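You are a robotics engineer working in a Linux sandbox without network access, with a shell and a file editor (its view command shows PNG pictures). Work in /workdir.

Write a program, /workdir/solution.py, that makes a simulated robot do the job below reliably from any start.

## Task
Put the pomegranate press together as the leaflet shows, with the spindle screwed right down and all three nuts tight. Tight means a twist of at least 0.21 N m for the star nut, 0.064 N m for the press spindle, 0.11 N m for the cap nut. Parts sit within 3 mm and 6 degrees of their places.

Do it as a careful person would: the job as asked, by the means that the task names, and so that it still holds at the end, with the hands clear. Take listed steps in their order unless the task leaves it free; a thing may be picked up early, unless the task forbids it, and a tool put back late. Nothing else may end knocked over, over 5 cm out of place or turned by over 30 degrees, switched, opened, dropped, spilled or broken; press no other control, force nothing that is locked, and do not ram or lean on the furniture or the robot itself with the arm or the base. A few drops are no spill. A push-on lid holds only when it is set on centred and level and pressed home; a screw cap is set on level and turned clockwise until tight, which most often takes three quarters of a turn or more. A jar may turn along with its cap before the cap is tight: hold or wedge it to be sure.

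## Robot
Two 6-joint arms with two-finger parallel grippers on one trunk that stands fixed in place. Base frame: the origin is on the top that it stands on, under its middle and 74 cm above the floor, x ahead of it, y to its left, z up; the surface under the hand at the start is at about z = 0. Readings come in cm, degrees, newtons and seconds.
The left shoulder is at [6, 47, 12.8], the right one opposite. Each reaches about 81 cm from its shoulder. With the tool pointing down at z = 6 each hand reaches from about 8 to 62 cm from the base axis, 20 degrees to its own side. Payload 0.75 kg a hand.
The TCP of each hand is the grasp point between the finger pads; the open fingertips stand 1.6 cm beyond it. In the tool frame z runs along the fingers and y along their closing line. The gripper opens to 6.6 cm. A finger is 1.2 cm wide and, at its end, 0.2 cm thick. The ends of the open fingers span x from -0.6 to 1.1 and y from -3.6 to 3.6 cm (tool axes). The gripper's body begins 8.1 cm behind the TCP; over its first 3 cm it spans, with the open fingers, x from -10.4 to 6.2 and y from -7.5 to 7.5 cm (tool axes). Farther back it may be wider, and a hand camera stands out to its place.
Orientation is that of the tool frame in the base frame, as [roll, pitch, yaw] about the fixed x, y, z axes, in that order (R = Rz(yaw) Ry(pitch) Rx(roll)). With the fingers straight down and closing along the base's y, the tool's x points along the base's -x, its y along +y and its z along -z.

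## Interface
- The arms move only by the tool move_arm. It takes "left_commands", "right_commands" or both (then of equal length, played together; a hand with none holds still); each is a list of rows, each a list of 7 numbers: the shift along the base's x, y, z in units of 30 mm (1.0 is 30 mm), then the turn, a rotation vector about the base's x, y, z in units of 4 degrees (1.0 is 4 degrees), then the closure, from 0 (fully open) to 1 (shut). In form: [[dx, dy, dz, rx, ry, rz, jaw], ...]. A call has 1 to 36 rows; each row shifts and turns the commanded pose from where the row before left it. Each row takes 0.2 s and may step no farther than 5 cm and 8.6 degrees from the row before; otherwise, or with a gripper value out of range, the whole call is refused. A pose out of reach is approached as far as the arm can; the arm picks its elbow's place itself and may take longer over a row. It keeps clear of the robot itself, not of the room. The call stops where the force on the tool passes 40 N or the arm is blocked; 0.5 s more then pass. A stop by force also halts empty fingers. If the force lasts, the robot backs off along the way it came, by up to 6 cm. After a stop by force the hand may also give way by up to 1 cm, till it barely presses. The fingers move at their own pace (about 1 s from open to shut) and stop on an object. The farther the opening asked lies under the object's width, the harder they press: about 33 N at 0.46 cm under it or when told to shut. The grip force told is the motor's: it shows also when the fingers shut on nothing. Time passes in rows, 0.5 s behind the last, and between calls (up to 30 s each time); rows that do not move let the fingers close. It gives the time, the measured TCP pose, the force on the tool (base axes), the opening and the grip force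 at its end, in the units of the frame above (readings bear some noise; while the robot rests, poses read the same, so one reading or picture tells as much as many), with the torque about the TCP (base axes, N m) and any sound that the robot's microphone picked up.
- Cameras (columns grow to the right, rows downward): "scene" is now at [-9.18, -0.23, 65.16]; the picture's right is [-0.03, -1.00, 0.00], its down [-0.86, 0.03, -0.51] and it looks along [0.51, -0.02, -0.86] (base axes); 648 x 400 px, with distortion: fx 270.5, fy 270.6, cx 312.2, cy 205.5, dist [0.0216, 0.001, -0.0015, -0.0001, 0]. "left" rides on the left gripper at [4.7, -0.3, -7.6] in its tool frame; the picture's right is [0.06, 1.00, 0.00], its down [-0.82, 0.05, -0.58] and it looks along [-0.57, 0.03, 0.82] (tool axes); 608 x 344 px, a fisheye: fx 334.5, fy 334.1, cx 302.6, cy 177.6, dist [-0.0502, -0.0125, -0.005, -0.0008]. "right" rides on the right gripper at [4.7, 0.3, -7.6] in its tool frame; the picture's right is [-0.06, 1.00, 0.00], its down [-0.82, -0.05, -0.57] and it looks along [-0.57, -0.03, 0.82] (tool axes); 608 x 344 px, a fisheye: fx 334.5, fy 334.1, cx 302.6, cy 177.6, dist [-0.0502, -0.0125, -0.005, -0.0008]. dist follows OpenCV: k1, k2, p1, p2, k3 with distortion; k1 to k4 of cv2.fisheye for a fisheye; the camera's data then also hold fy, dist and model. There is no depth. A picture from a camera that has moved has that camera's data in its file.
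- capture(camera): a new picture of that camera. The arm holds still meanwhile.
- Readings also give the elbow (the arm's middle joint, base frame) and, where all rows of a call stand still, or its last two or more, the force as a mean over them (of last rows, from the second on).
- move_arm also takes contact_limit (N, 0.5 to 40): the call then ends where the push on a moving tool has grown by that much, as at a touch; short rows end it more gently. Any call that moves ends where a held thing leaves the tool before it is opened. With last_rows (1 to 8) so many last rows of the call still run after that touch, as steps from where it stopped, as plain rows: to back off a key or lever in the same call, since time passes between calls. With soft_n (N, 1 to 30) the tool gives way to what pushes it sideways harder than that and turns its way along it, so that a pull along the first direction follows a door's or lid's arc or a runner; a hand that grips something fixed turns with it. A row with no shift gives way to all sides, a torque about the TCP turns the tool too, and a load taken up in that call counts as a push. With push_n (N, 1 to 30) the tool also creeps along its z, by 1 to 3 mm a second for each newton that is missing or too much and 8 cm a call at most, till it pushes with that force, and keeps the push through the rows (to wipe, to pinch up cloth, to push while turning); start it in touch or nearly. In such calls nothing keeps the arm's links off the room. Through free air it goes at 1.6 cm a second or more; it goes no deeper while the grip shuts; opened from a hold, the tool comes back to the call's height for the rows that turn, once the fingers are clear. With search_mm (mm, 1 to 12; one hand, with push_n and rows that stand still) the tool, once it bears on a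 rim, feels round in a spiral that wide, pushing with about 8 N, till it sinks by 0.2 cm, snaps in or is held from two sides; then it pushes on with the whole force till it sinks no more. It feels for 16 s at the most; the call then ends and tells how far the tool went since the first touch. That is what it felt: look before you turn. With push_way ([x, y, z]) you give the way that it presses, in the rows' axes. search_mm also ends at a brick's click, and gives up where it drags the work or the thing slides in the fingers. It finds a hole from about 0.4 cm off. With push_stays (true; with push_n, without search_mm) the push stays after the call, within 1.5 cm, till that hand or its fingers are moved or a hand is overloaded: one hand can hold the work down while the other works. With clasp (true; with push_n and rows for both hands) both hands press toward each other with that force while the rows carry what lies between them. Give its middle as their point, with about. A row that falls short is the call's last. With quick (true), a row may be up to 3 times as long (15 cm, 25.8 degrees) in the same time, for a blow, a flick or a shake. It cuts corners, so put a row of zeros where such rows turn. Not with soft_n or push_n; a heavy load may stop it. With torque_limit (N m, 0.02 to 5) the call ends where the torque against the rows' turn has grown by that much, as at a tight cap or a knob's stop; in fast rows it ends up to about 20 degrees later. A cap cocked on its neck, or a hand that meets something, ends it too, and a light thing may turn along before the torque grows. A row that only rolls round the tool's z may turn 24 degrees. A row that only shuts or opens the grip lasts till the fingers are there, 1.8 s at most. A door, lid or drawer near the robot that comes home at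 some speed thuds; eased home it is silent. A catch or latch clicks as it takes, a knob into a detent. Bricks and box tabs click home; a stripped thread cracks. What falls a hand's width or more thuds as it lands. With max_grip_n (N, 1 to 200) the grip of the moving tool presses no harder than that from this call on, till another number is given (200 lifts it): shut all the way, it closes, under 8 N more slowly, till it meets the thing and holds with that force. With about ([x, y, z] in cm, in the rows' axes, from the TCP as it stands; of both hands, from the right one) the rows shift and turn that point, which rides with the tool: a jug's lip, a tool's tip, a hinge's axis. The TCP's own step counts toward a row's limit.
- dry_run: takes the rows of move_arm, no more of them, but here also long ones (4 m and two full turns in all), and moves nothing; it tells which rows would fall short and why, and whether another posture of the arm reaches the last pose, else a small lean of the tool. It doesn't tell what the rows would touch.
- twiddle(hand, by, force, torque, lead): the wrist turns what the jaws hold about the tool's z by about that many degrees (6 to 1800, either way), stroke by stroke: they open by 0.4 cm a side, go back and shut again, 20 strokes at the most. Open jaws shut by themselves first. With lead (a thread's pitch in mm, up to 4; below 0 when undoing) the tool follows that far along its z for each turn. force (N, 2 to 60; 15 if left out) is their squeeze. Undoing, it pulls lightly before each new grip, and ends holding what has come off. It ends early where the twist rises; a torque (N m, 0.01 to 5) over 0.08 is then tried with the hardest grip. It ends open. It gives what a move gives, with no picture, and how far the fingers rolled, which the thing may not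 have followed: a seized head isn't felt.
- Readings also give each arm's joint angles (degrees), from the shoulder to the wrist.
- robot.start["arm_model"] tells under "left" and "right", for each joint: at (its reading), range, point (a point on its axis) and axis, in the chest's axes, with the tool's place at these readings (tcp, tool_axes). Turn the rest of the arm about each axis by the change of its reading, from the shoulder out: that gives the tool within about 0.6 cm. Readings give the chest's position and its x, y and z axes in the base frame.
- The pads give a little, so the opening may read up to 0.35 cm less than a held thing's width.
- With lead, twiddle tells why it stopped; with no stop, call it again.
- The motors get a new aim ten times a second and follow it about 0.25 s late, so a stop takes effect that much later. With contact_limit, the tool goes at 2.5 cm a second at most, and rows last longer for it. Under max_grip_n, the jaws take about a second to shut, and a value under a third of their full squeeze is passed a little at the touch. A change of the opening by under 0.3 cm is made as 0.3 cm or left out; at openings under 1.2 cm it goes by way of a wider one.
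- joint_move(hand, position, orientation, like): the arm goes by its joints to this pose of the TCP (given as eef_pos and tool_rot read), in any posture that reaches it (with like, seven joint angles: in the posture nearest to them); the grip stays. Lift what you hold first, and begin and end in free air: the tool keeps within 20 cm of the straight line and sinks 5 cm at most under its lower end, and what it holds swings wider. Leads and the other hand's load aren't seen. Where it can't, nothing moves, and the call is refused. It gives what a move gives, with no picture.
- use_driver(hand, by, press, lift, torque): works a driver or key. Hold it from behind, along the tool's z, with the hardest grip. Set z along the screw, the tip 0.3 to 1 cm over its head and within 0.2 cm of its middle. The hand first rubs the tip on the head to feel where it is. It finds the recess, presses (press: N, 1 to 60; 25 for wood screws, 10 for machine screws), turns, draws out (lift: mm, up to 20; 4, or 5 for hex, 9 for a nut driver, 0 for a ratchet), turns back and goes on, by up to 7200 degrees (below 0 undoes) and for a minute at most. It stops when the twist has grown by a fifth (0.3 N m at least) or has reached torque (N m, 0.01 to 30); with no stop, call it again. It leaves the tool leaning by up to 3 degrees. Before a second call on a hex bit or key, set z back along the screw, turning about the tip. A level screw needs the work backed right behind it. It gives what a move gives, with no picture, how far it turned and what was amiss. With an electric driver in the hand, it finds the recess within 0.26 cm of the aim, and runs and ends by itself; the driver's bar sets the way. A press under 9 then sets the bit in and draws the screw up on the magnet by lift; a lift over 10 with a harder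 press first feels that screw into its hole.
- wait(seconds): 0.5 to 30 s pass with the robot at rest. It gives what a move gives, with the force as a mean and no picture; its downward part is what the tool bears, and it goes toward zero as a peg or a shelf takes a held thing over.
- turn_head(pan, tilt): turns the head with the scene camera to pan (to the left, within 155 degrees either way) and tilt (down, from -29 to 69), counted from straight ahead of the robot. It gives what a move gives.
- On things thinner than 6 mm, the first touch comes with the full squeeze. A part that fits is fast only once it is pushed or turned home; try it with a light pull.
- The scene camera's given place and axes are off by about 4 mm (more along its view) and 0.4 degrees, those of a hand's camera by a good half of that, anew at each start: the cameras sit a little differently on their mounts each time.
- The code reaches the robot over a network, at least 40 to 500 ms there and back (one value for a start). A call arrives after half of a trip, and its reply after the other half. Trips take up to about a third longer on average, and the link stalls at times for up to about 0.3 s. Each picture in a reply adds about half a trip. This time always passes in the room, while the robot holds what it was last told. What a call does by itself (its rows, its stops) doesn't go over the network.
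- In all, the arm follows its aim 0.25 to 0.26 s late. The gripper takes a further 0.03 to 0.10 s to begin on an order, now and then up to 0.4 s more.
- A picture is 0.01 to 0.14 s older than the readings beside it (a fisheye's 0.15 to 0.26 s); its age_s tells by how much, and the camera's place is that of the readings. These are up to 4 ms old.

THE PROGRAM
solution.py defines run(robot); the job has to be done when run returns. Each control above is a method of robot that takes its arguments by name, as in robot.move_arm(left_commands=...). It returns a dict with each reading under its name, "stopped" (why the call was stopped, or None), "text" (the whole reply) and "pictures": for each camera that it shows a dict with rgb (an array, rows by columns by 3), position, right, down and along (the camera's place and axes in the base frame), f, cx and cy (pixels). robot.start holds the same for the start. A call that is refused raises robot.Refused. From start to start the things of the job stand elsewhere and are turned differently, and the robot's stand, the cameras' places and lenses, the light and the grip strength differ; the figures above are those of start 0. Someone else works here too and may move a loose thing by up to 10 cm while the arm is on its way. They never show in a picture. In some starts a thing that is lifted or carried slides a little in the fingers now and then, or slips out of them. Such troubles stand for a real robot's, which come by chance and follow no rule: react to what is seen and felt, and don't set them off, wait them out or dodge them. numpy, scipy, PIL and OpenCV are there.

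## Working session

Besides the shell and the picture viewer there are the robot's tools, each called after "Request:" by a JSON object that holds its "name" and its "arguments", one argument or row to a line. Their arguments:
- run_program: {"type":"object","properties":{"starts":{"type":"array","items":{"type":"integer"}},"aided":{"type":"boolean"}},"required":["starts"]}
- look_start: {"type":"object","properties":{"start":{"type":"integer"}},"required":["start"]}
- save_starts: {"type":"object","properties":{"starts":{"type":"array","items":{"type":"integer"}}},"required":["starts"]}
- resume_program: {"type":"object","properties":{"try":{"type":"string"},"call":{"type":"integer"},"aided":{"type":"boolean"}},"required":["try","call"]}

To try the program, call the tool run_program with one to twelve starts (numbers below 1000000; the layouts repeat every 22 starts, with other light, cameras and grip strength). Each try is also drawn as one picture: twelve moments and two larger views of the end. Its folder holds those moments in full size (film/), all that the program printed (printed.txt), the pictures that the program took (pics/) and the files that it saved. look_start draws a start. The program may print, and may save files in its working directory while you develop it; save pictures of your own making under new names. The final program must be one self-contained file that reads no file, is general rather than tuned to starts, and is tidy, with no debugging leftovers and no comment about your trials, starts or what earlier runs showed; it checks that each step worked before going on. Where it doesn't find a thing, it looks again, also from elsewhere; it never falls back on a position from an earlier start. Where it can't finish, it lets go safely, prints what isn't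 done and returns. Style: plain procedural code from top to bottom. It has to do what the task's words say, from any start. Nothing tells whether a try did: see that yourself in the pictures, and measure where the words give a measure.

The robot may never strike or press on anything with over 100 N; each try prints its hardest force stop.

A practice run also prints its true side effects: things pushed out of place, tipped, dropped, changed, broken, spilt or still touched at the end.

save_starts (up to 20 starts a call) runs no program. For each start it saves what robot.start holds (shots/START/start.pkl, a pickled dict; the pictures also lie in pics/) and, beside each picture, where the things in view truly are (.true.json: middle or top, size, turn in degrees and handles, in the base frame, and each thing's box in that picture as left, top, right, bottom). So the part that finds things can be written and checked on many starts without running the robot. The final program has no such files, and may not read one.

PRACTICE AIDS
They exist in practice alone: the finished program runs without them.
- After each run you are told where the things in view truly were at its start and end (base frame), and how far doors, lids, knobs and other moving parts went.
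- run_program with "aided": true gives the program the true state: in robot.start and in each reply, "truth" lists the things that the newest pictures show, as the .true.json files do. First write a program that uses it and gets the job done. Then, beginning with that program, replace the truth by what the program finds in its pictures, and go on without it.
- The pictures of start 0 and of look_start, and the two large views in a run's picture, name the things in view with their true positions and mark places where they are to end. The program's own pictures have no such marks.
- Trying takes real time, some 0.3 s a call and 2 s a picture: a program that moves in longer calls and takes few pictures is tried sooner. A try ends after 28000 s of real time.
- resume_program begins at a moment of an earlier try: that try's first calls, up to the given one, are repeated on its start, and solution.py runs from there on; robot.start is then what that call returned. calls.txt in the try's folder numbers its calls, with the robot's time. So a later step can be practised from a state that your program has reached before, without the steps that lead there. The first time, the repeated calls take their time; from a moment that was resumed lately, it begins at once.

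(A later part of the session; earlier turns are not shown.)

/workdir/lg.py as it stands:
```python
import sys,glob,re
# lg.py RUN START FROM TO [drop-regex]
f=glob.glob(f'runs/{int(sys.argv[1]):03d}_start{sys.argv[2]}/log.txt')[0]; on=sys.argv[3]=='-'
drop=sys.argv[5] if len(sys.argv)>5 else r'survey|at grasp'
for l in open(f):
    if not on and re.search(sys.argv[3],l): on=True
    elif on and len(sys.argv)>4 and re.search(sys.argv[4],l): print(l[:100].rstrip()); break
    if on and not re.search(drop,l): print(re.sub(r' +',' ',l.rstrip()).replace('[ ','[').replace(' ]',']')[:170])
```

```bash
cd /workdir; cat src/i_find.py
```

```text
from h_look import *
from scipy.ndimage import binary_fill_holes, maximum_filter
# ---------------------------------------------------------------- finding things on the table

CELL = 0.3
TABLE = np.stack(np.meshgrid(np.arange(-4, 74, CELL), np.arange(-75, 52, CELL), [0.0], indexing="ij"), -1)[:, :, 0]


def look(colour, level, turns=(0,), rest=np.eye(4), least=0.19, sure=0.19, perch=0.0):
    """colour: (low, high) of brightness, redness and yellowness against the table's; level: the height of the outline;
    rest: how it lies; least: the score that counts as a find; sure: the match that bears it out from close by;
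    perch: the height of things that it may lie on."""
    return Record(low=np.array(colour[0]), high=np.array(colour[1]), level=level, turns=turns, rest=rest, least=least,
                  sure=sure, perch=perch)


RED = (-1.6, 0.3, -0.5), (0.3, 1.4, -0.1)
STEEL = (-1.2, -0.25, -0.35), (0.7, -0.08, -0.12)
PALE = (-0.5, -0.25, -0.35), (0.7, -0.06, -0.08)
SHINY = (-1.2, -0.25, -0.4), (1.0, -0.05, -0.08)
WHITE = (0.12, -0.25, -0.35), (0.9, -0.08, -0.12)
DARK = (-1.8, -0.25, -0.4), (-0.45, -0.04, -0.08)
BROWN = (-1.3, 0.06, -0.08), (-0.45, 0.25, 0.15)
SHADED = (-1.1, -0.08, -0.12), (-0.4, 0.05, 0.1)
GOLD = (-1.2, -0.05, 0.22), (0.7, 0.4, 2.0)
WOOD = (-0.5, -0.04, -0.06), (0.4, 0.05, 0.12)
ALL_ROUND = range(0, 360, 15)
LYING_SPINDLE = pose((0, 0, 1.3)) @ nod(90) @ pose((0, 0, -5))
LOOKS = {
    "base": look(RED, 1.3, ALL_ROUND),
    "leaflet": look(PALE, 0, (-4, 4), least=0.1),
    "rack": look(BROWN, 0.8, ALL_ROUND),
    "bar": look(RED, 1.3, range(0, 180, 10), sure=0.28),
    "pan": look(STEEL, 0.8, ALL_ROUND),
    "grip": look(RED, 1.0),
    "basket": look(SHADED, 5.5),
    "disc": look(WHITE, 1.0, sure=0.28),
    "plunger": look(DARK, 0.45),
    "catcher": look(STEEL, 2.0, sure=0.23),
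    "cup": look(PALE, 4.0, sure=0.23),
    "star": look(DARK, 1.2, sure=0.23),
    "cap": look(GOLD, 0.9, sure=0.23),
    "spindle": look(SHINY, 1.3, rest=LYING_SPINDLE, least=0.12),
    "washer": look(GOLD, 0.2, sure=0.23, perch=1.5),
    "tube": look(SHINY, 0.8, range(0, 180, 15), pose((0, 0, 0.8)) @ nod(90) @ pose((0, 0, -4.55))),
}
LARGE = ("base", "leaflet", "rack", "bar", "pan")
ANY_TURN = {"star": (-20, 0, 20), "grip": range(-40, 41, 10), "spindle": (-30, 0, 30)}


def tints(view):
    """Brightness, redness and yellowness of each pixel, as logarithms and against those of the wooden table."""
    if not hasattr(view, "tints"):
        r, g, b = np.moveaxis(np.log(view.light) / GAMMA, -1, 0)
        raw = np.stack([g, r - g, g - b], -1)
        pixels = pixels_of(view, TABLE[::3, ::3])
        some = sample(raw, pixels[in_picture(view.lens, pixels)])
        wood = some[np.all(np.abs(some - (4.9, 0.23, 0.35)) < (0.7, 0.11, 0.14), axis=1)]
        wood = wood[wood[:, 0] > np.median(wood[:, 0]) - 0.25] if len(wood) else np.array([(4.9, 0.23, 0.35)])
        view.tints = (raw - np.median(wood, 0)).astype(np.float32)
        for _ in range(2):
            bare = likeness(view, *WOOD)[::4, ::4, None]
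            drift = cv2.GaussianBlur(view.tints[::4, ::4] * bare, (0, 0), 6) / (cv2.GaussianBlur(bare, (0, 0), 6)[..., None] + 0.05)
            view.tints -= cv2.resize(drift, tuple(view.lens.size))
    return view.tints


def likeness(view, low, high):
    """From 0 to 1, how well each pixel lies within these tints."""
    beyond = np.maximum(np.maximum(low - tints(view), tints(view) - high), 0) / (0.12, 0.04, 0.05)
    return np.exp(-0.5 * (beyond ** 2).sum(-1)).astype(np.float32)


def shows(view, pixels):
    return in_picture(view.lens, pixels, 0) & (True if view.mask is None else sample(view.mask, pixels) < 0.5)


def from_above(view, image, level):
    """An image of this view as seen from above at one height."""
    pixels = pixels_of(view, TABLE + UP * level)
    return sample(image, pixels) * shows(view, pixels)


def on_floor(view, pixels):
    """The points of the table's plane that these pixels show."""
    camera = world(view.camera)
    rays = pixel_rays(view.lens, pixels) @ camera[:3, :3].T
    return (camera[:3, 3] + rays * camera[2, 3] / np.maximum(-rays[:, 2:], 0.01)).reshape(pixels.shape[:-1] + (3,))


def table_edge(view):
    """Where the wooden table ends on the right."""
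    wood = from_above(view, likeness(view, *WOOD), 0)[(TABLE[:, 0, 0] > 26) & (TABLE[:, 0, 0] < 66)]
    return float(TABLE[0, np.argmax(wood.mean(0) > 0.4), 1])


def wall_foot(view, edge):
    """How far ahead the table and the counter beside it meet the wall."""
    ground = lattice((65, 80), (edge - 14, edge + 20), (0, 0), 0.25).reshape(-1, 61, 3)
    strip = cv2.GaussianBlur(sample(tints(view), pixels_of(view, ground)), (0, 0), 2)
    change = np.abs(np.gradient(strip[..., 1:], axis=1)).sum(-1)
    return float(ground[0, np.argmax(np.minimum(change, 0.025).mean(0)), 0])


def middle_of(shape, T):
    corners = apply(T, shape.corners)
    return (corners.max(0) + corners.min(0)) / 2


def outline_filter(shape, T):
    """Weights that reward a colour within the shape's outline from above and punish it just outside."""
    half = int(norm(apply(T, shape.corners)[:, :2]).max() / CELL) + 6
    x, y = np.mgrid[-half:half + 1, -half:half + 1] * CELL
    eye, back = UP * 900, inv(T)
    rays = (np.stack([x, y, 0 * x], -1).reshape(-1, 3) - eye) @ T[:3, :3]
    inside = binary_fill_holes(first_hit(shape, apply(back, eye), rays).reshape(x.shape) < 9)
    around = maximum_filter(inside, 9) & ~maximum_filter(inside, 3)
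    return (inside / inside.sum() - 0.8 * around / around.sum()).astype(np.float32)


def coloured_places(job, view, kind, hidden):
    """Poses at which the view has a patch with the colour and the outline of this kind of thing, the best first."""
    spec = LOOKS[kind]
    like, open_ = likeness(view, spec.low, spec.high), 1 - hidden.astype(np.float32)
    guessed = cv2.GaussianBlur(like * open_, (0, 0), 2) / (cv2.GaussianBlur(open_, (0, 0), 2) + 0.05)
    image = from_above(view, np.where(hidden, guessed, like), spec.level)
    weights = outline_filter(SHAPES[kind], spec.rest)
    centre, size = ((len(weights) - 1) / 2,) * 2, weights.shape
    scores = np.array([cv2.filter2D(image, -1, cv2.warpAffine(weights, cv2.getRotationMatrix2D(centre, turn, 1), size),
                                    borderType=cv2.BORDER_CONSTANT) for turn in spec.turns])
    on_table = (TABLE[..., 1] > job.edge - 1) & (TABLE[..., 0] < job.wall - 3)
    peaks = np.argwhere((scores == maximum_filter(scores, (3, 11, 11), mode="wrap")) & (scores > 0.15) & on_table)
    peaks = sorted(map(tuple, peaks), key=lambda peak: -scores[peak])[:40]
    return [flat(*TABLE[i, j], spec.turns[k]) @ spec.rest for k, i, j in peaks]


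def match_on_table(view, thing, T, solids, radius, turns=(0,)):
    """Slides and turns a thing from the pose T till it fits the view. Gives the match and the pose."""
    turn = 0 if thing.kind in ROUND and tilt_of(T) < 20 else 10
    spot = frame(pose(middle_of(thing.shape, T)), (radius, radius, 0.1, 0.3, 0.3, turn))
    body = frame(inv(spot.T) @ T, parent=spot, shape=thing.shape)
    body.name = thing.name  #DBG
    return search(view, spot, [body], solids, radius, turns), world(body)


def silhouette(view, solids, pixels):
    """How far off the solids are met behind these pixels; inf where none is."""
    camera = world(view.camera)
    rays, depth = pixel_rays(view.lens, pixels) @ camera[:3, :3].T, np.full(len(pixels), np.inf)
    for solid in solids:
        back = inv(world(solid))
        depth = np.minimum(depth, first_hit(solid.shape, apply(back, camera[:3, 3]), rays @ back[:3, :3].T))
    return depth


def hidden_by(view, solids):
    """The pixels that show these solids."""
    pixels = np.stack(np.meshgrid(*(np.arange(0.5, size, 2) for size in view.lens.size)), -1)
    met = silhouette(view, solids, pixels.reshape(-1, 2)).reshape(pixels.shape[:2]) < np.inf
    return np.kron(met, np.ones((2, 2), bool))


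def robot_solids():
    return [frame(pose((x, y, 0)), shape=turned([(r + 1, 0), (r + 1, min(top, 20)), (0, min(top, 20))], []))
            for x, y, r, top in ROBOT_POSTS]


def colour_match(view, kind, T, solids, edge):
    """From 0 to 1, how well a thing at T has its own colour within its outline and bare table around it.

    A standing tube mirrors its surroundings and has no colour of its own."""
    if kind == "tube" and tilt_of(T) < 20:
        return 0.9
    corners = pixels_of(view, apply(T, SHAPES[kind].corners))
    low, high = corners.min(0), corners.max(0)
    step = max(0.7, np.sqrt(np.prod(high - low)) / 40)
    grid = np.stack(np.meshgrid(*(np.arange(a - 7 * step, b + 7 * step, step) for a, b in zip(low, high))), -1)
    own, others = (silhouette(view, bodies, grid.reshape(-1, 2)).reshape(grid.shape[:2])
                   for bodies in ([frame(T, shape=SHAPES[kind])], solids))
    inside, shown = binary_fill_holes(own < np.inf), shows(view, grid)
    around = maximum_filter(inside, 13) & ~maximum_filter(inside, 5) & shown & (others == np.inf)
    around &= on_floor(view, grid)[..., 1] > edge + 1
    seen = inside & shown & (others >= own)
    coloured = sample(likeness(view, LOOKS[kind].low, LOOKS[kind].high), grid)[seen].sum() / max(seen.sum(), 0.5 * inside.sum(), 1)
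    bare = (sample(likeness(view, *WOOD), grid)[around].sum() + 8) / (around.sum() + 10)
    return float(coloured * bare)


def is_loose(thing):
    return thing.parent is None


def height_under(T, shape, others):
    """The height of the other things at the middle of a shape at T."""
    x, y, _ = middle_of(shape, T)
    return max([top for other in others for px, py, radius, top in posts_of(other) if np.hypot(x - px, y - py) < radius] + [0])


def round_axis(radius, heights, angles=(0,)):
    """Places along an axis, across it and toward the eye."""
    return [(z, radius * np.sin(angle), radius * np.cos(angle)) for z in heights for angle in angles]


FLUTES = round_axis(1.3, np.linspace(-0.75, 0.7, 4), np.linspace(-0.75, 0.75, 6))
BESIDE_FLUTES = round_axis(1.3, (-1.35, 1.35), (-0.75, -0.55, 0.55, 0.75)) + round_axis(1.75, (-0.6, 0.5), (-1.57, 1.57))
SHAFT = round_axis(0.5, np.linspace(-4.65, -1.25, 9), (-0.4, 0.4))
BESIDE_SHAFT = round_axis(0.95, np.linspace(-4.5, -1.7, 4), (-1.57, 1.57)) + round_axis(0, (-5.5, -5.7, -5.9))
HEAD, BEYOND_HEAD = round_axis(0.25, (1.4, 1.9, 2.5, 2.9)), round_axis(0.3, (3.7, 4.1, 4.5))


def grain(view):
    """Each pixel's squared slopes in brightness (xx, xy, yy), and how much it looks like bright steel."""
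    if not hasattr(view, "grain"):
        gx, gy = (cv2.Sobel(np.log(view.rgb.mean(-1) + 20), -1, dx, 1 - dx) / 8 for dx in (1, 0))
        view.grain = np.dstack([cv2.GaussianBlur(np.dstack([gx * gx, gx * gy, gy * gy]), (0, 0), 1.3), likeness(view, *SHINY)])
    return view.grain


def spindle_scores(view, places):
    """How well the view shows a lying spindle with its collar at each x, y, z and heading.

    It mirrors the table, so its outline is faint; but its collar is fluted, and its thread ribbed and grey."""
    axis = np.c_[np.cos(np.radians(places[:, 3])), np.sin(np.radians(places[:, 3])), np.zeros(len(places))]
    across = unit(np.cross(axis, world(view.camera)[:3, 3] - places[:, :3]))

    def shown(probes, fluted=False):
        points = places[:, None, :3] + np.array(probes) @ np.stack([axis, across, np.cross(across, axis)], 1)
        pixels = pixels_of(view, points)
        dx, dy = np.moveaxis(unit(pixels_of(view, points + 0.05 * axis[:, None]) - pixels), -1, 0)
        xx, xy, yy, grey = np.moveaxis(sample(grain(view), pixels), -1, 0)
        along = np.maximum(xx * dx ** 2 + 2 * xy * dx * dy + yy * dy ** 2, 0)
        along, athwart = np.sqrt(along), np.sqrt(np.maximum(xx + yy - along, 0))
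        stripes = np.maximum(athwart - along if fluted else along - athwart / 2, 0) ** 2
        stripes, seen = stripes / (stripes + 0.0009), shows(view, pixels)
        return ((stripes if fluted else 0.6 * stripes + 0.4 * grey) * seen).sum(1) / np.maximum(seen.sum(1), 0.7 * len(probes))

    collar = shown(FLUTES, True) - 0.8 * shown(BESIDE_FLUTES, True)
    ends = shown(SHAFT) - 0.8 * shown(BESIDE_SHAFT) + 0.4 * (shown(HEAD) - shown(BEYOND_HEAD))
    return np.sqrt(np.maximum(collar, 0) * np.maximum(ends, 0))


def spot_spindle(job, view, spots):
    """The best score and pose for a spindle that lies with its collar near one of these spots, maybe on the rack."""
    rack = job.things["rack"]
    places = np.c_[spots, np.zeros(len(spots))][:, None] + np.outer(ALL_ROUND, (0, 0, 0, 1))
    near = np.array(list(itertools.product((-1, 0, 1), (-1, 0, 1), (0,), range(-32, 33, 16))))
    for step, keep in ((0.25, 12), (0.12, 4), (0.06, 1), (0, 1)):
        places = places.reshape(-1, 4)
        on_rack = np.all(np.abs(apply(inv(rack.T), places[:, :3])[:, :2] + (0.5, 0)) < (12.4, 3.4), axis=1) & rack.seen
        places[:, 2] = 1.3 + 0.78 * on_rack
        scores = np.concatenate([spindle_scores(view, some) for some in np.array_split(places, len(places) // 8000 + 1)])
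        places = places[np.argsort(-scores)[:keep], None] + near * step
    x, y, z, heading = places[0, 0]
    return float(scores.max()), flat(x, y, z - 1.3, heading) @ LYING_SPINDLE


def lying_spindle(job, view, thing, solids):
    """Looks for the lying spindle wherever the table right under the camera is in plain view."""
    spots, eye = TABLE[::2, ::2].reshape(-1, 3), world(view.camera)[:3, 3]
    keep = (spots[:, 1] > job.edge) & (norm(spots - eye) < min(38, 1.35 * eye[2]))
    for x, y, radius, *_ in ROBOT_POSTS + [(*place[:2], 1.5) for place in thing.not_at]:
        keep &= norm(spots[:, :2] - (x, y)) > radius + 1
    pixels = pixels_of(view, spots[keep, None] + np.c_[circle(1.6, 6), np.full(6, 1.7)])
    plain = shows(view, pixels) & (sample(hidden_by(view, solids + robot_solids()).astype(np.float32), pixels) < 0.5)
    return spot_spindle(job, view, spots[keep][plain.all(1)]) if plain.all(1).any() else (0.0, thing.T)


def sightings(job, view, thing, solids, hidden):
    """Where the view may show the thing, as (score, pose), the likeliest first."""
    spec, rack, found, poses = LOOKS[thing.kind], job.things["rack"], [], []
    if thing.kind == "spindle":
        score, T = lying_spindle(job, view, thing, [other for other in solids if other is not rack])
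        found += [(score / 3, T)] * (score > 0.46)
    else:
        poses = [(T, height_under(T, thing.shape, solids)) for T in coloured_places(job, view, thing.kind, hidden)]
        poses = [raised(T, height) for T, height in poses if height <= spec.perch][:7]
    racked = [rack.T @ pose(place) for place in RACK_PLACES.get(thing.kind, []) if rack.seen]
    poses += [T for T in racked if not height_under(T, thing.shape, [other for other in solids if other is not rack])]
    turns = (-5, 5) if len(spec.turns) > 1 else ANY_TURN.get(thing.kind, (0,))
    for T in poses:
        match, T = match_on_table(view, thing, T, solids, 9 if thing.kind == "leaflet" else 1.2, turns)
        if not any(norm((middle_of(thing.shape, T) - place)[:2]) < 1.2 for place in thing.not_at):
            home = rack if thing.kind in RACK_PLACES else job.things["base"]
            far = norm(T[:3, 3] - home.T[:3, 3]) / 65 * (home.seen and thing.kind not in LARGE)
            found.append((match * colour_match(view, thing.kind, T, solids, job.edge) / (1 + 2 * far ** 4), T))
    return sorted(found, key=lambda sighting: -sighting[0])


def stock_rack(job):
    """Puts the tubes and washers that have not left the rack on their places there."""
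    rack = job.things["rack"]
    for kind in ("tube", "washer"):
        for number, place in enumerate(RACK_PLACES[kind], 1):
            thing = job.things[f"{kind} {number}"]
            if thing.racked:
                thing.T, thing.seen = rack.T @ pose(place), rack.seen


def note_place(thing, T):
    """Takes over where a thing is seen, unless it still lies where it was measured from close by."""
    if not (thing.seen and thing.measured and norm((T - thing.T)[:2, 3]) < 1.2):
        thing.T, thing.seen, thing.measured = T, True, False


def assign(job, view, things):
    """Gives each of these things the sighting that suits all of them best, if there is one."""
    solids = [other for other in job.things.values() if other.seen and not any(other is thing for thing in things)]
    hidden = hidden_by(view, solids)
    seen = {thing.kind: sightings(job, view, thing, solids, hidden) for thing in things}
    places, options = [], {}
    for row, thing in enumerate(things):
        spec = LOOKS[thing.kind]
        for score, T in seen[thing.kind][::-1]:
            ray = unit(np.r_[middle_of(thing.shape, T)[:2], spec.level] - world(view.camera)[:3, 3])
            column = next((k for k, place in enumerate(places) if norm(place - ray) < 0.028), len(places))
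            places[column:column + 1] = [ray]
            if score > spec.least:
                options[row, column] = score * (1.5 if thing.seen and norm((T - thing.T)[:2, 3]) < 2 else 1), T
    job.scores = {things[r].name: round(s, 2) for (r, c), (s, _) in sorted(options.items(), key=lambda o: o[1][0])}  #DBG
    worth = np.zeros((len(things), len(places) + len(things)))
    for key, (score, _) in options.items():
        worth[key] = score
    for key in zip(*linear_sum_assignment(-worth)):
        if key in options:
            note_place(things[key[0]], options[key][1])


def map_clutter(job, view):
    """Posts over all that is neither bare table nor a known thing, as high as the head's view allows it to be."""
    known = [thing for thing in job.things.values() if thing.seen] + robot_solids()
    strange = (likeness(view, *WOOD) < 0.1) & ~maximum_filter(binary_fill_holes(hidden_by(view, known)), 9)
    strange = cv2.morphologyEx(strange.astype(np.float32), cv2.MORPH_OPEN, np.ones((3, 3)))
    ground = lattice((0, 70), (job.edge + 3, 58), (0, 0), 1.5)
    filled = np.array([sample(strange, pixels_of(view, ground + UP * z)) > 0.4 for z in range(27)])
    heights = np.cumprod(filled, axis=0).sum(0)
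    job.clutter = [(x, y, 1.1, top if top > 24 else min(top + 1, 9)) for (x, y, _), top in zip(ground, heights) if top]
    job.clutter += [(x, job.edge - 17, 6, 14) for x in range(14, 75, 6)]


def head_view(job, pan=0):
    command(job, "turn_head", pan=pan, tilt=56)
    picture = job.robot.capture(camera="scene")["pictures"]["scene"]
    return make_view(picture, frame(shifted(camera_pose(picture), job.head_shift)))


def follow_base(job, view, radius, turns):
    """Finds the base, with the parts on it, near its last place. Gives the match."""
    base = job.things["base"]
    base.prior, base.sigma = base.T, np.array([radius, radius, 0.1, 0.3, 0.3, 10])
    match = search(view, base, with_parts(job, base), [], radius, turns)
    base.T, base.sigma = flat(*base.T[:2, 3], 0, yaw_of(base.T)), np.zeros(6)
    return match


def survey(job, view):
    """Finds what is on the table in a picture of the head's camera."""
    solids, job.edge = [], table_edge(view)
    job.wall = wall_foot(view, job.edge) - 1
    for kind in LARGE:
        thing = job.things[kind]
        if kind == "base" and thing.seen:
            follow_base(job, view, 11, range(-24, 25, 6))
        elif is_loose(thing) and not (kind == "leaflet" and thing.seen):
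            for score, T in sightings(job, view, thing, solids, hidden_by(view, solids))[:1]:
                if score > LOOKS[kind].least:
                    note_place(thing, T)
        if is_loose(thing) and thing.seen:
            solids += with_parts(job, thing)
    stock_rack(job)
    assign(job, view, [thing for thing in job.things.values()
                       if is_loose(thing) and not thing.racked and thing.kind not in LARGE + ("spindle",)])
    map_clutter(job, view)


def lose_sight(thing):
    thing.not_at.append(middle_of(thing.shape, thing.T))
    thing.seen, thing.racked = False, thing.racked and len(thing.not_at) < 2
    return Trouble(f"the {thing.name} is not where it was seen")


def is_lying_spindle(thing):
    return thing.kind == "spindle" and thing.seen and tilt_of(thing.T) > 45


def measure_spindle(job, arm, thing):
    """Looks straight down on the lying spindle, and on the rack if that is beside it."""
    rack, middle = job.things["rack"], middle_of(thing.shape, thing.T)
    for distance in (16, 20):
        bring_camera(job, arm, middle, distance, tool_pose(middle, bearing(middle - SHOULDER[arm.side]), -30))
        view = hand_view(job, arm)
        if rack.seen and norm(middle - rack.T[:3, 3]) < 14:
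            match, T = match_on_table(view, rack, rack.T, [], 1.5, (-2, 2))
            print('  rack', round(match, 2), as_six(inv(rack.T) @ T))  #DBG
            rack.T = flat(*T[:2, 3], 0, yaw_of(T)) if match > 0.3 else rack.T
            stock_rack(job)
        score, T = spot_spindle(job, view, middle + lattice((-4, 4), (-4, 4), (0, 0), 0.5))
        print('  spindle', round(score, 2), middle_of(thing.shape, T), round(bearing(T[:3, 2])))  #DBG
        if score > 0.53:
            thing.T, thing.measured = T, True
            return
    raise lose_sight(thing)


def sweep(job, things, count):
    """Looks for things with the right hand's camera, first round the places where they are likeliest."""
    arm = job.arms["right"]
    spots = list(lattice((6, 58), (job.edge + 8, 8), (0, 0), 14))
    spots += [thing.T[:3, 3] * (1, 1, 0) for thing in things if not thing.seen and thing.T[0, 3] < job.wall]
    for _ in range(count):
        lost = [thing for thing in things if not thing.seen]
        if not lost or not spots:
            break
        likeliest = lost[0].T[:3, 3] if lost[0].T[0, 3] < job.wall else job.things["rack"].T[:3, 3] + (3, 8, 0)
        spot = spots.pop(int(np.argmin(norm(np.array(spots) - likeliest))))
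        try:
            bring_camera(job, arm, spot, 27, tool_pose(spot, bearing(spot - SHOULDER[arm.side]), -15))
            assign(job, hand_view(job, arm), lost)
            print('  sweep', [thing.name for thing in lost], job.scores)  #DBG
            for thing in filter(is_lying_spindle, lost):
                measure_spindle(job, arm, thing)
        except Trouble:
            continue
```

```bash
cd /workdir; cat src/d_fit.py src/f_room.py
```

```text
from b_solid import *
# ---------------------------------------------------------------- fitting shapes to pictures

GAMMA = 2.2
FOCUS_RANGE = 5.5


def frame(T, sigma=(0, 0, 0, 0, 0, 0), parent=None, shape=None):
    """A rigid frame on its parent. A fit may move it by about sigma (cm and degrees, in its own axes)."""
    return Record(T=T.copy(), prior=T.copy(), sigma=np.array(sigma, float), parent=parent, shape=shape,
                  covariance=None)


def world(f):
    return f.T if f.parent is None else world(f.parent) @ f.T


def chain(f):
    return [] if f is None else [f] + chain(f.parent)


def make_view(picture, camera):
    """A picture prepared for edge search, taken from the frame camera."""
    rgb = picture["rgb"].astype(np.float32)
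    light = cv2.GaussianBlur((rgb + 6) ** GAMMA, (0, 0), 0.7)
    return Record(lens=lens_of(picture), rgb=rgb, light=light, camera=camera, mask=None, focus=None)


def pixels_of(view, points):
    return project(view.lens, apply(inv(world(view.camera)), points))


def unhidden(view, points, solids, slack=0.07):
    eye = world(view.camera)[:3, 3]
    rays = points - eye
    free = np.ones(len(points), bool)
    limit = 1 - slack / norm(rays)
    for solid in solids:
        back = inv(world(solid))
        free &= first_hit(solid.shape, apply(back, eye), rays @ back[:3, :3].T) > limit
    return free


def visible_edges(view, body, solids):
    """The edges of a body that this view shows: own points, pixels and normals in the picture.

    Where the view has a focus, edges count the less the farther they are from it."""
    T = world(body)
    points, tangents = edges_seen_from(body.shape, apply(inv(T), world(view.camera)[:3, 3]))
    placed = apply(T, points)
    pixels = pixels_of(view, placed)
    along = pixels_of(view, placed + 0.01 * tangents @ T[:3, :3].T) - pixels
    scale = view.lens.f[0] / norm(placed - world(view.camera)[:3, 3])
    keep = in_picture(view.lens, pixels) & (norm(along) > 0.0015 * scale)
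    if view.mask is not None:
        keep &= sample(view.mask, pixels) < 0.05
    if view.focus is not None:
        keep &= (np.arange(len(points)) * 0.618 % 1) * norm(placed - view.focus) ** 2 < FOCUS_RANGE ** 2
    index = np.flatnonzero(keep)
    index = index[unhidden(view, placed[index], solids)]
    return Record(view=view, body=body, index=index, points=points[index], pixels=pixels[index],
                  normals=unit(along[index])[:, ::-1] * (1, -1))


def edge_profiles(edges, reach):
    """Strength of the change in colour across each edge, at half-pixel steps along its normal."""
    steps = np.arange(-reach - 1, reach + 1.01, 0.5)
    n = edges.normals[:, None, None]
    grid = (edges.pixels[:, None, None] + n * steps[:, None, None]
            + n[..., ::-1] * (1, -1) * np.array([-1.2, 0, 1.2])[:, None])
    light = sample(edges.view.light, grid).mean(2)
    level = cv2.GaussianBlur(light, (41, 1), 7)[:, 1:-2] if reach > 4 else light.mean(1, keepdims=True)
    strength = norm((light[:, 3:] - light[:, :-3]) * level ** (0.5 / GAMMA - 1)) * 3.3 / GAMMA
    if edges.view.mask is not None:
        strength *= sample(edges.view.mask, grid[:, 1:-2, 1]) < 0.3
    return steps[:-3] + 0.75, strength


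def find_edges(edges, reach):
    """Keeps the three best places along each normal where the picture has an edge."""
    steps, s = edge_profiles(edges, reach)
    left, mid, right = s[:, :-2], s[:, 1:-1], s[:, 2:]
    peaks = np.where((mid > left) & (mid >= right), mid, 0)
    order = np.argsort(-peaks * np.exp(-0.5 * (steps[1:-1] / reach) ** 2), axis=1)[:, :3]
    offset = steps[1:-1] + 0.25 * (right - left) / np.maximum(2 * mid - left - right, 1e-3)
    edges.offsets = np.take_along_axis(offset, order, 1)
    strength = np.take_along_axis(peaks, order, 1)
    edges.trust = np.clip((strength - 1.5) / (strength + 7.0), 0, 1)


def edge_errors(edges, tolerance):
    """Distance of each model edge from the picture's edges (pixels), its weight and its gradient."""
    placed = apply(world(edges.body), edges.points)
    probes = pixels_of(edges.view, placed + 0.01 * np.r_[np.zeros((1, 3)), np.eye(3)][:, None])
    across = ((probes - edges.pixels) * edges.normals).sum(-1)
    errors = across[0][:, None] - edges.offsets
    weights = edges.trust / (1 + (errors / tolerance) ** 2) ** 2
    best = weights.argmax(1)[:, None]
    return (placed, np.take_along_axis(errors, best, 1)[:, 0], np.take_along_axis(weights, best, 1)[:, 0],
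            (across[1:] - across[0]).T / 0.01)


def edge_jacobian(edges, placed, gradient, free):
    J = np.zeros((len(placed), 6 * len(free)))
    for k, f in enumerate(free):
        sign = any(f is g for g in chain(edges.body)) - any(f is g for g in chain(edges.view.camera))
        if sign:
            T = world(f)
            J[:, 6 * k:6 * k + 3] = sign * gradient @ T[:3, :3]
            J[:, 6 * k + 3:6 * k + 6] = sign * np.radians(np.cross(placed - T[:3, 3], gradient) @ T[:3, :3])
    return J


def fit(sights, reaches=(8, 4, 2.5, 2)):
    """Moves the free frames until the bodies' edges lie on the pictures' edges.

    sights is a list of (view, bodies to match, other solids that may hide them).
    """
    free = []
    for view, bodies, _ in sights:
        for f in chain(view.camera) + [g for body in bodies for g in chain(body)]:
            if f.sigma.any() and not any(f is g for g in free):
                free.append(f)
    sigma = np.maximum(np.concatenate([f.sigma for f in free]), 1e-5)
    for reach in reaches:
        found = [visible_edges(view, body, bodies + others) for view, bodies, others in sights for body in bodies]
        found = [edges for edges in found if len(edges.index)]
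        for edges in found:
            find_edges(edges, reach)
        for tolerance in reach * np.array([0.7, 0.5, 0.4]):
            H = np.diag(sigma ** -2.0)
            pull = H @ np.concatenate([as_six(inv(f.prior) @ f.T) for f in free])
            for edges in found:
                placed, errors, weights, gradient = edge_errors(edges, tolerance)
                J = edge_jacobian(edges, placed, gradient, free)
                weighted = J.T * weights / tolerance ** 2
                H += weighted @ J
                pull += weighted @ errors
            for f, step in zip(free, np.linalg.solve(H, -pull).reshape(-1, 6)):
                f.T = f.T @ from_six(step)
    covariance = np.linalg.inv(H)
    for k, f in enumerate(free):
        f.covariance = covariance[6 * k:6 * k + 6, 6 * k:6 * k + 6]


def agreement(view, bodies, solids):
    """How well the bodies' visible edges lie on edges of the picture, from 0 to 1."""
    weights = [np.zeros(3)]
    for body in bodies:
        edges = visible_edges(view, body, bodies + solids)
        if len(edges.index):
            find_edges(edges, 2)
            weights.append(edge_errors(edges, 1.5)[2])
    return float(np.concatenate(weights).mean())
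from c_arm import *
from d_fit import *
from e_parts import *
# ---------------------------------------------------------------- keeping clear of things

ROBOT_POSTS = [(0, 0, 6.5, 4), (-2, 0, 5, 70), (6, 47, 11.3, 15), (6, -47, 11.3, 15), (6, 47, 8, 18), (6, -47, 8, 18),
               (-8, 47, 10, 8), (-8, -47, 10, 8)]
CRUISE = 8.0


def lattice(x, y, z, step):
    axes = [np.linspace(a, b, int(np.ceil(abs(b - a) / step)) + 1) for a, b in (x, y, z)]
    return np.stack(np.meshgrid(*axes), -1).reshape(-1, 3)


def balls(points, radius):
    """Rows of x, y, z, the reach sideways and the reach downward."""
    return np.c_[points, np.full((len(points), 2), radius)]


HAND_BODY = np.vstack([balls(lattice((-2, 2), (-6.5, 6.5), (-10.5, -9.1), 1.7), 1.1),
                       balls(lattice((-9, -3), (-1, 1), (-14, -10.9), 2.0), 1.5),
                       balls(lattice((3.6, 5.4), (-0.5, 0.5), (-9, -7.4), 1.0), 1.1),
                       balls(lattice((0, 0), (0, 0), (-21, -13), 2.7), 4.0)])
FINGER = balls(np.vstack([lattice((0.02 - 0.36 * back, 0.95 + 0.2 * back), (0.12, 0.12 + 0.43 * min(back, 7)),
                                  (1.55 - back, 1.55 - back), 0.5 + 0.15 * back)
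                          for back in (0, 0.6, 1.3, 2.1, 3, 4, 5.2, 6.5, 8)]), 0.15)


def hand_balls(gap):
    finger = FINGER + (0, gap / 2, 0, 0, 0)
    return np.vstack([HAND_BODY, finger, finger * (1, -1, 1, 1, 1)])


def link_balls(side, q):
    upper, fore, _ = arm_links(side, q)
    return balls(np.r_[apply(upper, np.outer([12, 18, 24, 30.6], UP)), apply(fore, np.outer([6, 12, 18, 24, 30], UP))], 3.6)


def posts_of(thing):
    """Upright cylinders (x, y, radius, top) that enclose the thing."""
    T = world(thing)
    if tilt_of(T) < 20:
        return [(*apply(T, (x, y, top))[:2], radius, T[2, 3] + top) for x, y, radius, top in thing.shape.posts]
    return [(x, y, max(r0, r1), z + max(r0, r1)) for _, _, r0, z0, r1, z1 in thing.shape.skins if z1 > z0
            for x, y, z in apply(T, np.outer(np.linspace(z0 + 0.3, z1 - 0.3, int(z1 - z0) + 2), UP))]


def with_parts(job, holder):
    return [holder] + [thing for thing in job.things.values() if thing.parent is holder]


def in_hand(arm):
    return inv(arm.hand.T) @ world(arm.load)


def load_balls(arm):
    shape, held = arm.load.shape, in_hand(arm)
    if tilt_of(world(arm.load)) > 20:
        return balls(apply(held, shape.corners), 0.3)
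    return np.array([(*apply(held, (x, y, 0)), radius, 0.1) for x, y, radius, _ in shape.posts])


def surroundings(job, arm, ignore=(), gap=None, load=True):
    """What the arm has to keep clear of, and the hand with whatever it carries."""
    carried = [other.load for other in job.arms.values()]
    posts = ROBOT_POSTS + [post for thing in job.things.values() if thing.seen
                           and not any(thing is other for other in [*ignore, *carried]) for post in posts_of(thing)]
    other = job.arms["left" if arm.side == "right" else "right"]
    hand = hand_balls(arm.gap if gap is None else gap)
    if load and arm.load is not None:
        hand = np.r_[hand, load_balls(arm)]
    return Record(posts=np.array(posts + job.clutter), leaflet=job.things["leaflet"], wall=job.wall, hand=hand, side=arm.side,
                  other=np.r_[link_balls(other.side, other.q), balls(apply(hand_pose(other), np.outer([-2, -9, -16], UP)), 8)])


def clearance(room, T, floor=-9.0):
    """The least distance between the arm, with its tool at T, and its surroundings or a floor at this height."""
    q = inverse(room.side, T)
    if q is None:
        return -9.0
    moving = np.r_[np.c_[apply(T, room.hand[:, :3]), room.hand[:, 3:]], link_balls(room.side, q)[4:]]
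    x, y, z, radius, drop = moving.T
    low = z - drop
    posts = room.posts[room.posts[:, 3] > low.min() - 6]
    posts = posts[norm(posts[:, :2] - T[:2, 3]) - posts[:, 2] < norm(moving[:, :2] - T[:2, 3]).max() + 8]
    gaps = np.maximum(np.hypot(x[:, None] - posts[:, 0], y[:, None] - posts[:, 1]) - posts[:, 2] - radius[:, None],
                      low[:, None] - posts[:, 3])
    deep, aside, _ = apply(inv(room.leaflet.T), moving[:, :3]).T
    leaflet = np.max([0.5 * z - 0.866 * deep, np.abs(aside) - LEAFLET[1], z - LEAFLET[2]], axis=0) - radius
    coarse = moving[radius > 1]
    arms = norm(coarse[:, None, :3] - room.other[:, :3]) - coarse[:, 3:4] - room.other[:, 3] - 2
    return float(min(gaps.min(initial=10.0), leaflet.min(), (room.wall - x - radius).min(), low.min() - floor,
                     low[drop > 1].min() - 0.5, arms.min()))


def joint_path(a, b):
    steps = max(np.abs(b - a) / (3, 3, 3, 6, 5, 6.5))
    return list(np.linspace(a, b, int(np.ceil(steps)) + 1)[1:])


def line_path(arm, start, goal, step=1.0):
    """Motor angles along a straight line of the tool, or None where the arm can't follow it."""
    turn = rotvec(goal @ inv(start))
    count = max(1, int(np.ceil(max(norm(goal[:3, 3] - start[:3, 3]) / step, norm(turn) / 4))))
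    path = [motor_angles(arm, pose(start[:3, 3] + (goal - start)[:3, 3] * t, rot(turn * t) @ start[:3, :3]))
            for t in np.arange(1, count + 1) / count]
    if any(q is None for q in path) or not within_limits(path[-1]) or np.abs(np.diff(path, axis=0)).max(initial=0) > 40:
        return None
    return path


def is_free(arm, room, path, margin):
    order = sorted(range(len(path)), key=lambda k: k % 4)
    return all(clearance(room, true_pose(arm, path[k]), CRUISE - margin) > margin for k in order)


def ways_out(arm, room, T, margin):
    """Short paths from T up into free air, each a list of motor angles that begins at T."""
    first = motor_angles(arm, T)
    inward = unit((SHOULDER[arm.side] - T[:3, 3]) * (1, 1, 0))
    ways = [[first]] if is_free(arm, room, [first], margin) else []
    usual = [(0, direction) for direction in (UP, -T[:3, 2], unit(UP + 0.5 * inward), unit(UP + 1.5 * inward))]
    for lift, direction in usual + [(lift, unit((*xy, 1.2))) for lift in (3, 9) for xy in circle(1, 6)]:
        if lift and len(ways) > 2:
            break
        way, least, kept = [first], clearance(room, T), -6
        for distance in np.arange(1.5, 27, 1.5):
            step = shifted(T, UP * min(distance, lift) + direction * max(distance - lift, 0))
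            q = motor_angles(arm, step)
            room_left = clearance(room, step) if within_limits(q, -1.5) else -9
            if room_left < min(margin, least - 0.15):
                break
            way, least = way + [q], max(least, room_left)
            if distance >= kept + 6 and is_free(arm, room, [q], margin):
                ways.append(way)
                kept = distance
    return sorted(ways, key=len)


def plan(arm, room, goal, margin=1.8):
    """Motor angles that take the tool to the goal without touching anything, or None."""
    if not within_limits(motor_angles(arm, goal)):
        return None
    outs, ins = ways_out(arm, room, hand_pose(arm), margin), ways_out(arm, room, goal, margin)
    pairs = sorted(((a, b) for a in outs for b in ins), key=lambda pair: len(pair[0]) + len(pair[1]))
    for out, back in pairs[:30] + pairs[30::3]:
        middle = joint_path(out[-1], back[-1])
        if is_free(arm, room, middle, margin):
            return out[1:] + middle + back[-2::-1]
    for out, back in pairs[::-7][:8]:
        for shoulder, elbow, pitch in ((-15, 85, 105), (-30, 90, 100), (0, 70, 90)):
            high = [np.array([q[0], shoulder, elbow, 0, pitch, q[5]]) for q in (out[-1], back[-1])]
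            middle = joint_path(out[-1], high[0]) + joint_path(*high) + joint_path(high[1], back[-1])
            if is_free(arm, room, middle, margin):
                return out[1:] + middle + back[-2::-1]
    return None
```

```bash
cd /workdir; cat src/a_geo.py | grep -A1 '^def ' | grep -v '^--' | cut -c1-150; for s in 111 112 113 114 116 118 121 122 124 129; do echo "--- $s"; python lg.py 027 $s '== catcher' '== pan' 2>/dev/null | grep -E 'down|level|est-true|Trouble|line up' | cut -c1-130 | head -14; done
```

```text
def norm(v):
    return np.linalg.norm(v, axis=-1)
def unit(v):
    v = np.asarray(v, float)
def rot(vector):
    return Rotation.from_rotvec(vector, degrees=True).as_matrix()
def rotvec(R):
    return Rotation.from_matrix(R[:3, :3]).as_rotvec(degrees=True)
def pose(p=(0, 0, 0), R=None):
    T = np.eye(4)
def spin(degrees):
    c, s = np.cos(np.radians(degrees)), np.sin(np.radians(degrees))
def flat(x, y, z=0.0, yaw=0.0):
    return pose((x, y, z)) @ spin(yaw)
def inv(T):
    return pose(-T[:3, :3].T @ T[:3, 3], T[:3, :3].T)
def apply(T, points):
    return np.asarray(points, float) @ T[:3, :3].T + T[:3, 3]
def shifted(T, by):
    return pose(T[:3, 3] + by, T[:3, :3])
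def raised(T, height):
    return shifted(T, UP * height)
def as_six(T):
    return np.r_[T[:3, 3], rotvec(T)]
def from_six(six):
    return pose(six[:3], rot(six[3:]))
def bearing(v):
    return float(np.degrees(np.arctan2(v[1], v[0])))
def yaw_of(T):
    return bearing(T[:3, 0])
def tilt_of(T):
    return float(np.degrees(np.arccos(np.clip(T[2, 2], -1, 1))))
def wrap(degrees, period=360.0):
    return (degrees + period / 2) % period - period / 2
def circle(radius, count, at=(0, 0)):
    a = np.arange(count) * 2 * np.pi / count
def lens_of(picture):
    return Record(f=np.array([picture["f"], picture.get("fy", picture["f"])]),
def camera_pose(picture):
    axes = np.array([picture["right"], picture["down"], picture["along"]], float).T
def project(lens, points):
    """Pixels of points given in the camera's own axes."""
def pixel_rays(lens, pixels):
    """Unit rays through pixels, in the camera's own axes."""
def in_picture(lens, pixels, margin=3):
    inside = np.all((pixels > margin) & (pixels < lens.size - 1 - margin), axis=-1)
def sample(image, pixels):
    flat_pixels = pixels.reshape(-1, 2).astype(np.float32)
--- 111
--- 112
 line up 0.32 0.48 [0.4 0.05 1.18 -0.35 -0.14 2.35]
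 est-true (mid) [0.03 -0.11 0.07] tilt 0.3 1.0 yaw -1.1
 down 12.1 0.13 12.56 [-0.07 0.03] [-1.2, -3.4, 10.8]
 down 12.1 0.22 12.48 [-0.05 -0.18] [-3.0, -0.1, 3.9]
 level 0.31 0.32 [-0.12 -0.2 0.33 -1.74 1.06 -0.01]
 line up 0.37 0.45 [0.23 0.02 1.17 0.85 -1.56 3.17]
 est-true (mid) [0.03 -0.17 0.11] tilt 0.4 1.0 yaw 0.1
 down 12.1 0.13 12.63 [0.01 0.06] [-5.5, -5.2, 8.7]
 down 12.1 0.22 12.55 [0.05 -0.09] [-3.4, -1.4, 8.4]
 down 12.1 0.33 12.18 [0.03 0.2] [-2.2, -2.4, 1.1]
 level 0.37 0.32 [0.06 -0.05 0.03 -0.22 -0.14 0.33]
 down 11.4 0 11.39 [0.09 0.14] [4.4, 2.9, 0.8]
 down 10.5 0.16 10.51 [0.05 0.21] [-7.6, -4.3, 0.1]
 down 8.9 0 8.91 [0.04 0.17] [3.4, 0.3, 1.4]
--- 113
--- 114
 line up 0.27 0.43 [0.35 0.05 1.13 -0.44 -0.44 2.71]
 est-true (mid) [0.03 0.06 0.14] tilt 0.3 1.0 yaw -0.0
 down 12.1 0.13 12.25 [0.01 0.09] [0.4, -0.6, -2.2]
 level 0.29 0.25 [-0.07 0.1 -0.06 5.28 3.55 0.55]
 line up 0.31 0.43 [0.41 0.06 1.18 -1.04 -6.85 2.87]
 est-true (mid) [0.03 0. -0.01] tilt 0.2 1.0 yaw 0.0
 down 12.1 0.13 12.12 [0.1 -0.04] [0.6, 0.6, -0.1]
 level 0.27 0.26 [0. 0. 0. -0. -0. 0.]
 down 11.4 0 11.01 [0.07 -0.04] [5.6, 6.8, 0.5]
 down 10.5 0.16 10.49 [0.07 -0.03] [0.0, -0.4, -0.1]
 down 8.9 0 8.72 [-0.02 -0.1] [3.6, 6.8, -0.4]
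 down 7.3 0 7.39 [0.03 0.02] [3.4, 3.9, -0.2]
 down 5.7 0 5.83 [0.01 -0.05] [0.1, 0.4, 1.1]
 down 4.1 0 4.24 [0.03 -0.07] [0.7, 1.5, 1.1]
--- 116
 line up 0.28 0.39 [0.42 -0.06 1.15 0.52 0.19 -1.12]
 est-true (mid) [0.01 -0.07 0.05] tilt 0.4 1.0 yaw 1.2
 down 12.1 0.13 12.22 [0.16 -0.1] [-3.5, -1.6, -0.4]
 level 0.36 0.28 [-0.08 0.01 -0.07 -1.38 2.58 0.36]
 down 11.4 0 11.33 [0.13 -0.12] [5.8, 6.0, 0.5]
 down 10.5 0.16 10.56 [0.1 -0.08] [-5.4, -1.7, -3.2]
 down 8.9 0 8.77 [0.1 -0.1] [7.3, 6.7, -0.3]
 down 7.3 0 7.3 [0.1 -0.1] [-0.2, 0.8, 2.1]
 down 5.7 0 5.77 [0.09 -0.11] [-1.9, 0.4, 1.8]
 down 4.1 0 4.26 [0.08 -0.1] [-2.5, 0.2, 2.3]
 down 2.5 0 2.56 [0.08 -0.14] [-1.8, -0.3, 1.6]
 down 0.9 0 0.94 [0.09 -0.13] [-1.8, -0.2, 1.7]
 down -0.3 0 -0.02 [0.1 -0.23] [-1.3, -0.3, 4.6]
--- 118
 line up 0.32 0.5 [0.37 -0.02 1.03 0.32 0.04 -2.]
 est-true (mid) [-0.14 0.08 -0.08] tilt 0.3 1.0 yaw -0.8
 down 12.1 0.13 12.05 [0.03 0.06] [-1.6, -3.1, -2.9]
 level 0.35 0.31 [0.03 0. 0.08 0.07 0.07 -0.06]
 down 11.4 0 11.44 [0.01 -0.06] [3.3, 7.3, 0.2]
 down 10.5 0.16 10.54 [0.05 0.02] [0.2, -0.1, -0.5]
 down 8.9 0 9.08 [-0.01 -0.] [3.2, 8.7, 0.0]
 down 7.3 0 7.3 [0.04 -0.06] [0.7, 0.5, 0.5]
 down 5.7 0 5.79 [0.01 0.02] [0.7, 2.6, 0.9]
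 down 4.1 0 4.19 [0.05 -0.] [1.0, 1.3, 1.3]
 down 2.5 0 2.55 [-0.01 0.01] [1.2, 2.6, 0.7]
 down 0.9 0 1.15 [0.01 -0.01] [1.1, 2.0, 2.1]
 down -0.3 0 -0.11 [0.04 -0.03] [-2.1, 2.7, 11.0]
--- 121
 line up 0.3 0.36 [0.33 -0.05 1.17 0.9 -0.19 0.5]
 est-true (mid) [0. -0.12 0.03] tilt 0.5 1.0 yaw 0.9
 down 12.1 0.13 12.15 [0. -0.2] [-5.9, -4.1, -2.2]
 level 0.32 0.32 [-0.01 0.05 -0.03 -0.05 0.6 0.57]
 down 11.4 0 11.63 [-0.01 -0.26] [6.6, 8.5, 2.7]
 down 10.5 0.16 10.53 [0.04 -0.14] [1.1, 2.1, 0.9]
 down 8.9 0 9.12 [-0.03 -0.21] [7.4, 7.3, 0.8]
 down 7.3 0 7.58 [-0.06 -0.19] [6.5, 7.4, 0.5]
 down 5.7 0 5.91 [-0.08 -0.14] [-0.2, 0.9, 0.9]
 down 4.1 0 4.33 [-0.1 -0.15] [-0.5, 1.6, 1.3]
 down 2.5 0 2.6 [-0.11 -0.15] [0.1, -1.3, 1.6]
 down 0.9 0 1.04 [-0.09 -0.16] [0.4, 0.8, 0.6]
 down -0.3 0 -0.04 [-0.09 -0.16] [1.9, 1.8, 3.2]
--- 122
 line up 0.18 0.39 [0.4 0.04 1.15 -0.99 -0.21 0.19]
 est-true (mid) [0.07 0.17 0.03] tilt 0.9 2.0 yaw 0.1
 down 12.1 0.13 12.11 [0.06 -0.01] [-0.9, 0.6, -0.5]
 level 0.22 0.27 [-0. 0. -0. 0. 0. 0.]
 down 11.4 0 11.48 [0.01 0.01] [5.7, 9.0, 1.7]
 down 10.5 0.16 10.47 [0.03 0.01] [-2.6, -4.6, -3.1]
 down 8.9 0 8.86 [-0.06 -0.] [6.3, 8.6, -1.2]
 down 7.3 0 7.45 [-0.03 -0.02] [0.9, 1.9, 0.7]
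 down 5.7 0 5.89 [-0.01 -0.02] [2.6, 1.7, 0.8]
 down 4.1 0 4.2 [0.02 -0.06] [1.7, 2.2, 0.4]
 down 2.5 0 2.73 [0.05 -0.04] [0.9, 3.5, 1.7]
 down 0.9 0 1.16 [-0.01 -0.05] [0.9, 3.2, 1.4]
 down -0.3 0 0.03 [-0.01 -0.1] [-1.1, 1.1, 8.1]
--- 124
 line up 0.33 0.47 [0.31 -0.07 1.17 0.63 0.07 -0.87]
 est-true (mid) [0.06 0.04 -0.09] tilt 1.3 2.0 yaw 2.0
 down 12.1 0.13 12.45 [-0.02 0.18] [-4.6, -5.1, -0.6]
 down 12.1 0.22 12.15 [-0.07 0.24] [-0.8, -2.4, -0.8]
 level 0.47 0.34 [-0.05 -0.04 0.05 -6.85 4.1 -0.74]
 line up 0.48 0.47 [0.32 -0.09 1.18 2.52 -8.11 -2.38]
 est-true (mid) [0.08 -0. -0.] tilt 0.6 1.0 yaw 0.9
 down 12.1 0.13 12.77 [-0.04 -0.11] [-3.8, -4.5, 4.4]
 down 12.1 0.22 12.61 [-0.22 -0.] [0.3, -1.9, 5.6]
 down 12.1 0.33 12.15 [-0.19 0.24] [-3.5, -6.3, -2.4]
 level 0.38 0.44 [0.02 -0.27 0.14 -6.88 2.46 1.37]
 line up 0.52 0.46 [0.24 -0.08 1.12 0.4 -17.17 -2.7]
 est-true (mid) [0.11 0. 0.01] tilt 0.6 1.0 yaw 0.0
 down 12.1 0.13 12.93 [-0.08 -0.24] [0.0, -1.8, 9.6]
--- 129
Trouble: the pan can't be taken.
 line up 0.37 0.45 [0.46 -0.09 1. -0.32 -0.21 -1.94]
 est-true (mid) [-0.24 0.04 -0.03] tilt 0.2 1.0 yaw -0.9
 down 12.1 0.13 12.32 [0.07 -0.03] [-1.7, -1.6, 0.6]
 level 0.34 0.36 [-0.01 -0.03 0.16 0.69 0.63 0.49]
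 down 11.4 0 12.01 [0.02 -0.1] [3.7, 5.1, 4.9]
 down 11.4 0.22 11.43 [-0.02 -0.21] [0.6, 1.0, 1.2]
 down 10.5 0.16 10.84 [0.07 -0.11] [-3.1, -2.9, 1.2]
 down 10.5 0.22 10.39 [0.04 -0.16] [-0.9, 0.0, -0.9]
 down 8.9 0 8.85 [0.09 -0.14] [3.8, 7.9, 0.6]
 down 7.3 0 7.47 [-0.02 -0.16] [-1.2, 1.0, 1.3]
 down 5.7 0 5.85 [0.08 -0.14] [0.1, 1.8, 0.1]
 down 4.1 0 4.21 [0.01 -0.13] [-1.1, -0.6, -0.8]
 down 2.5 0 2.63 [-0.03 -0.22] [0.1, 1.9, 1.5]
```

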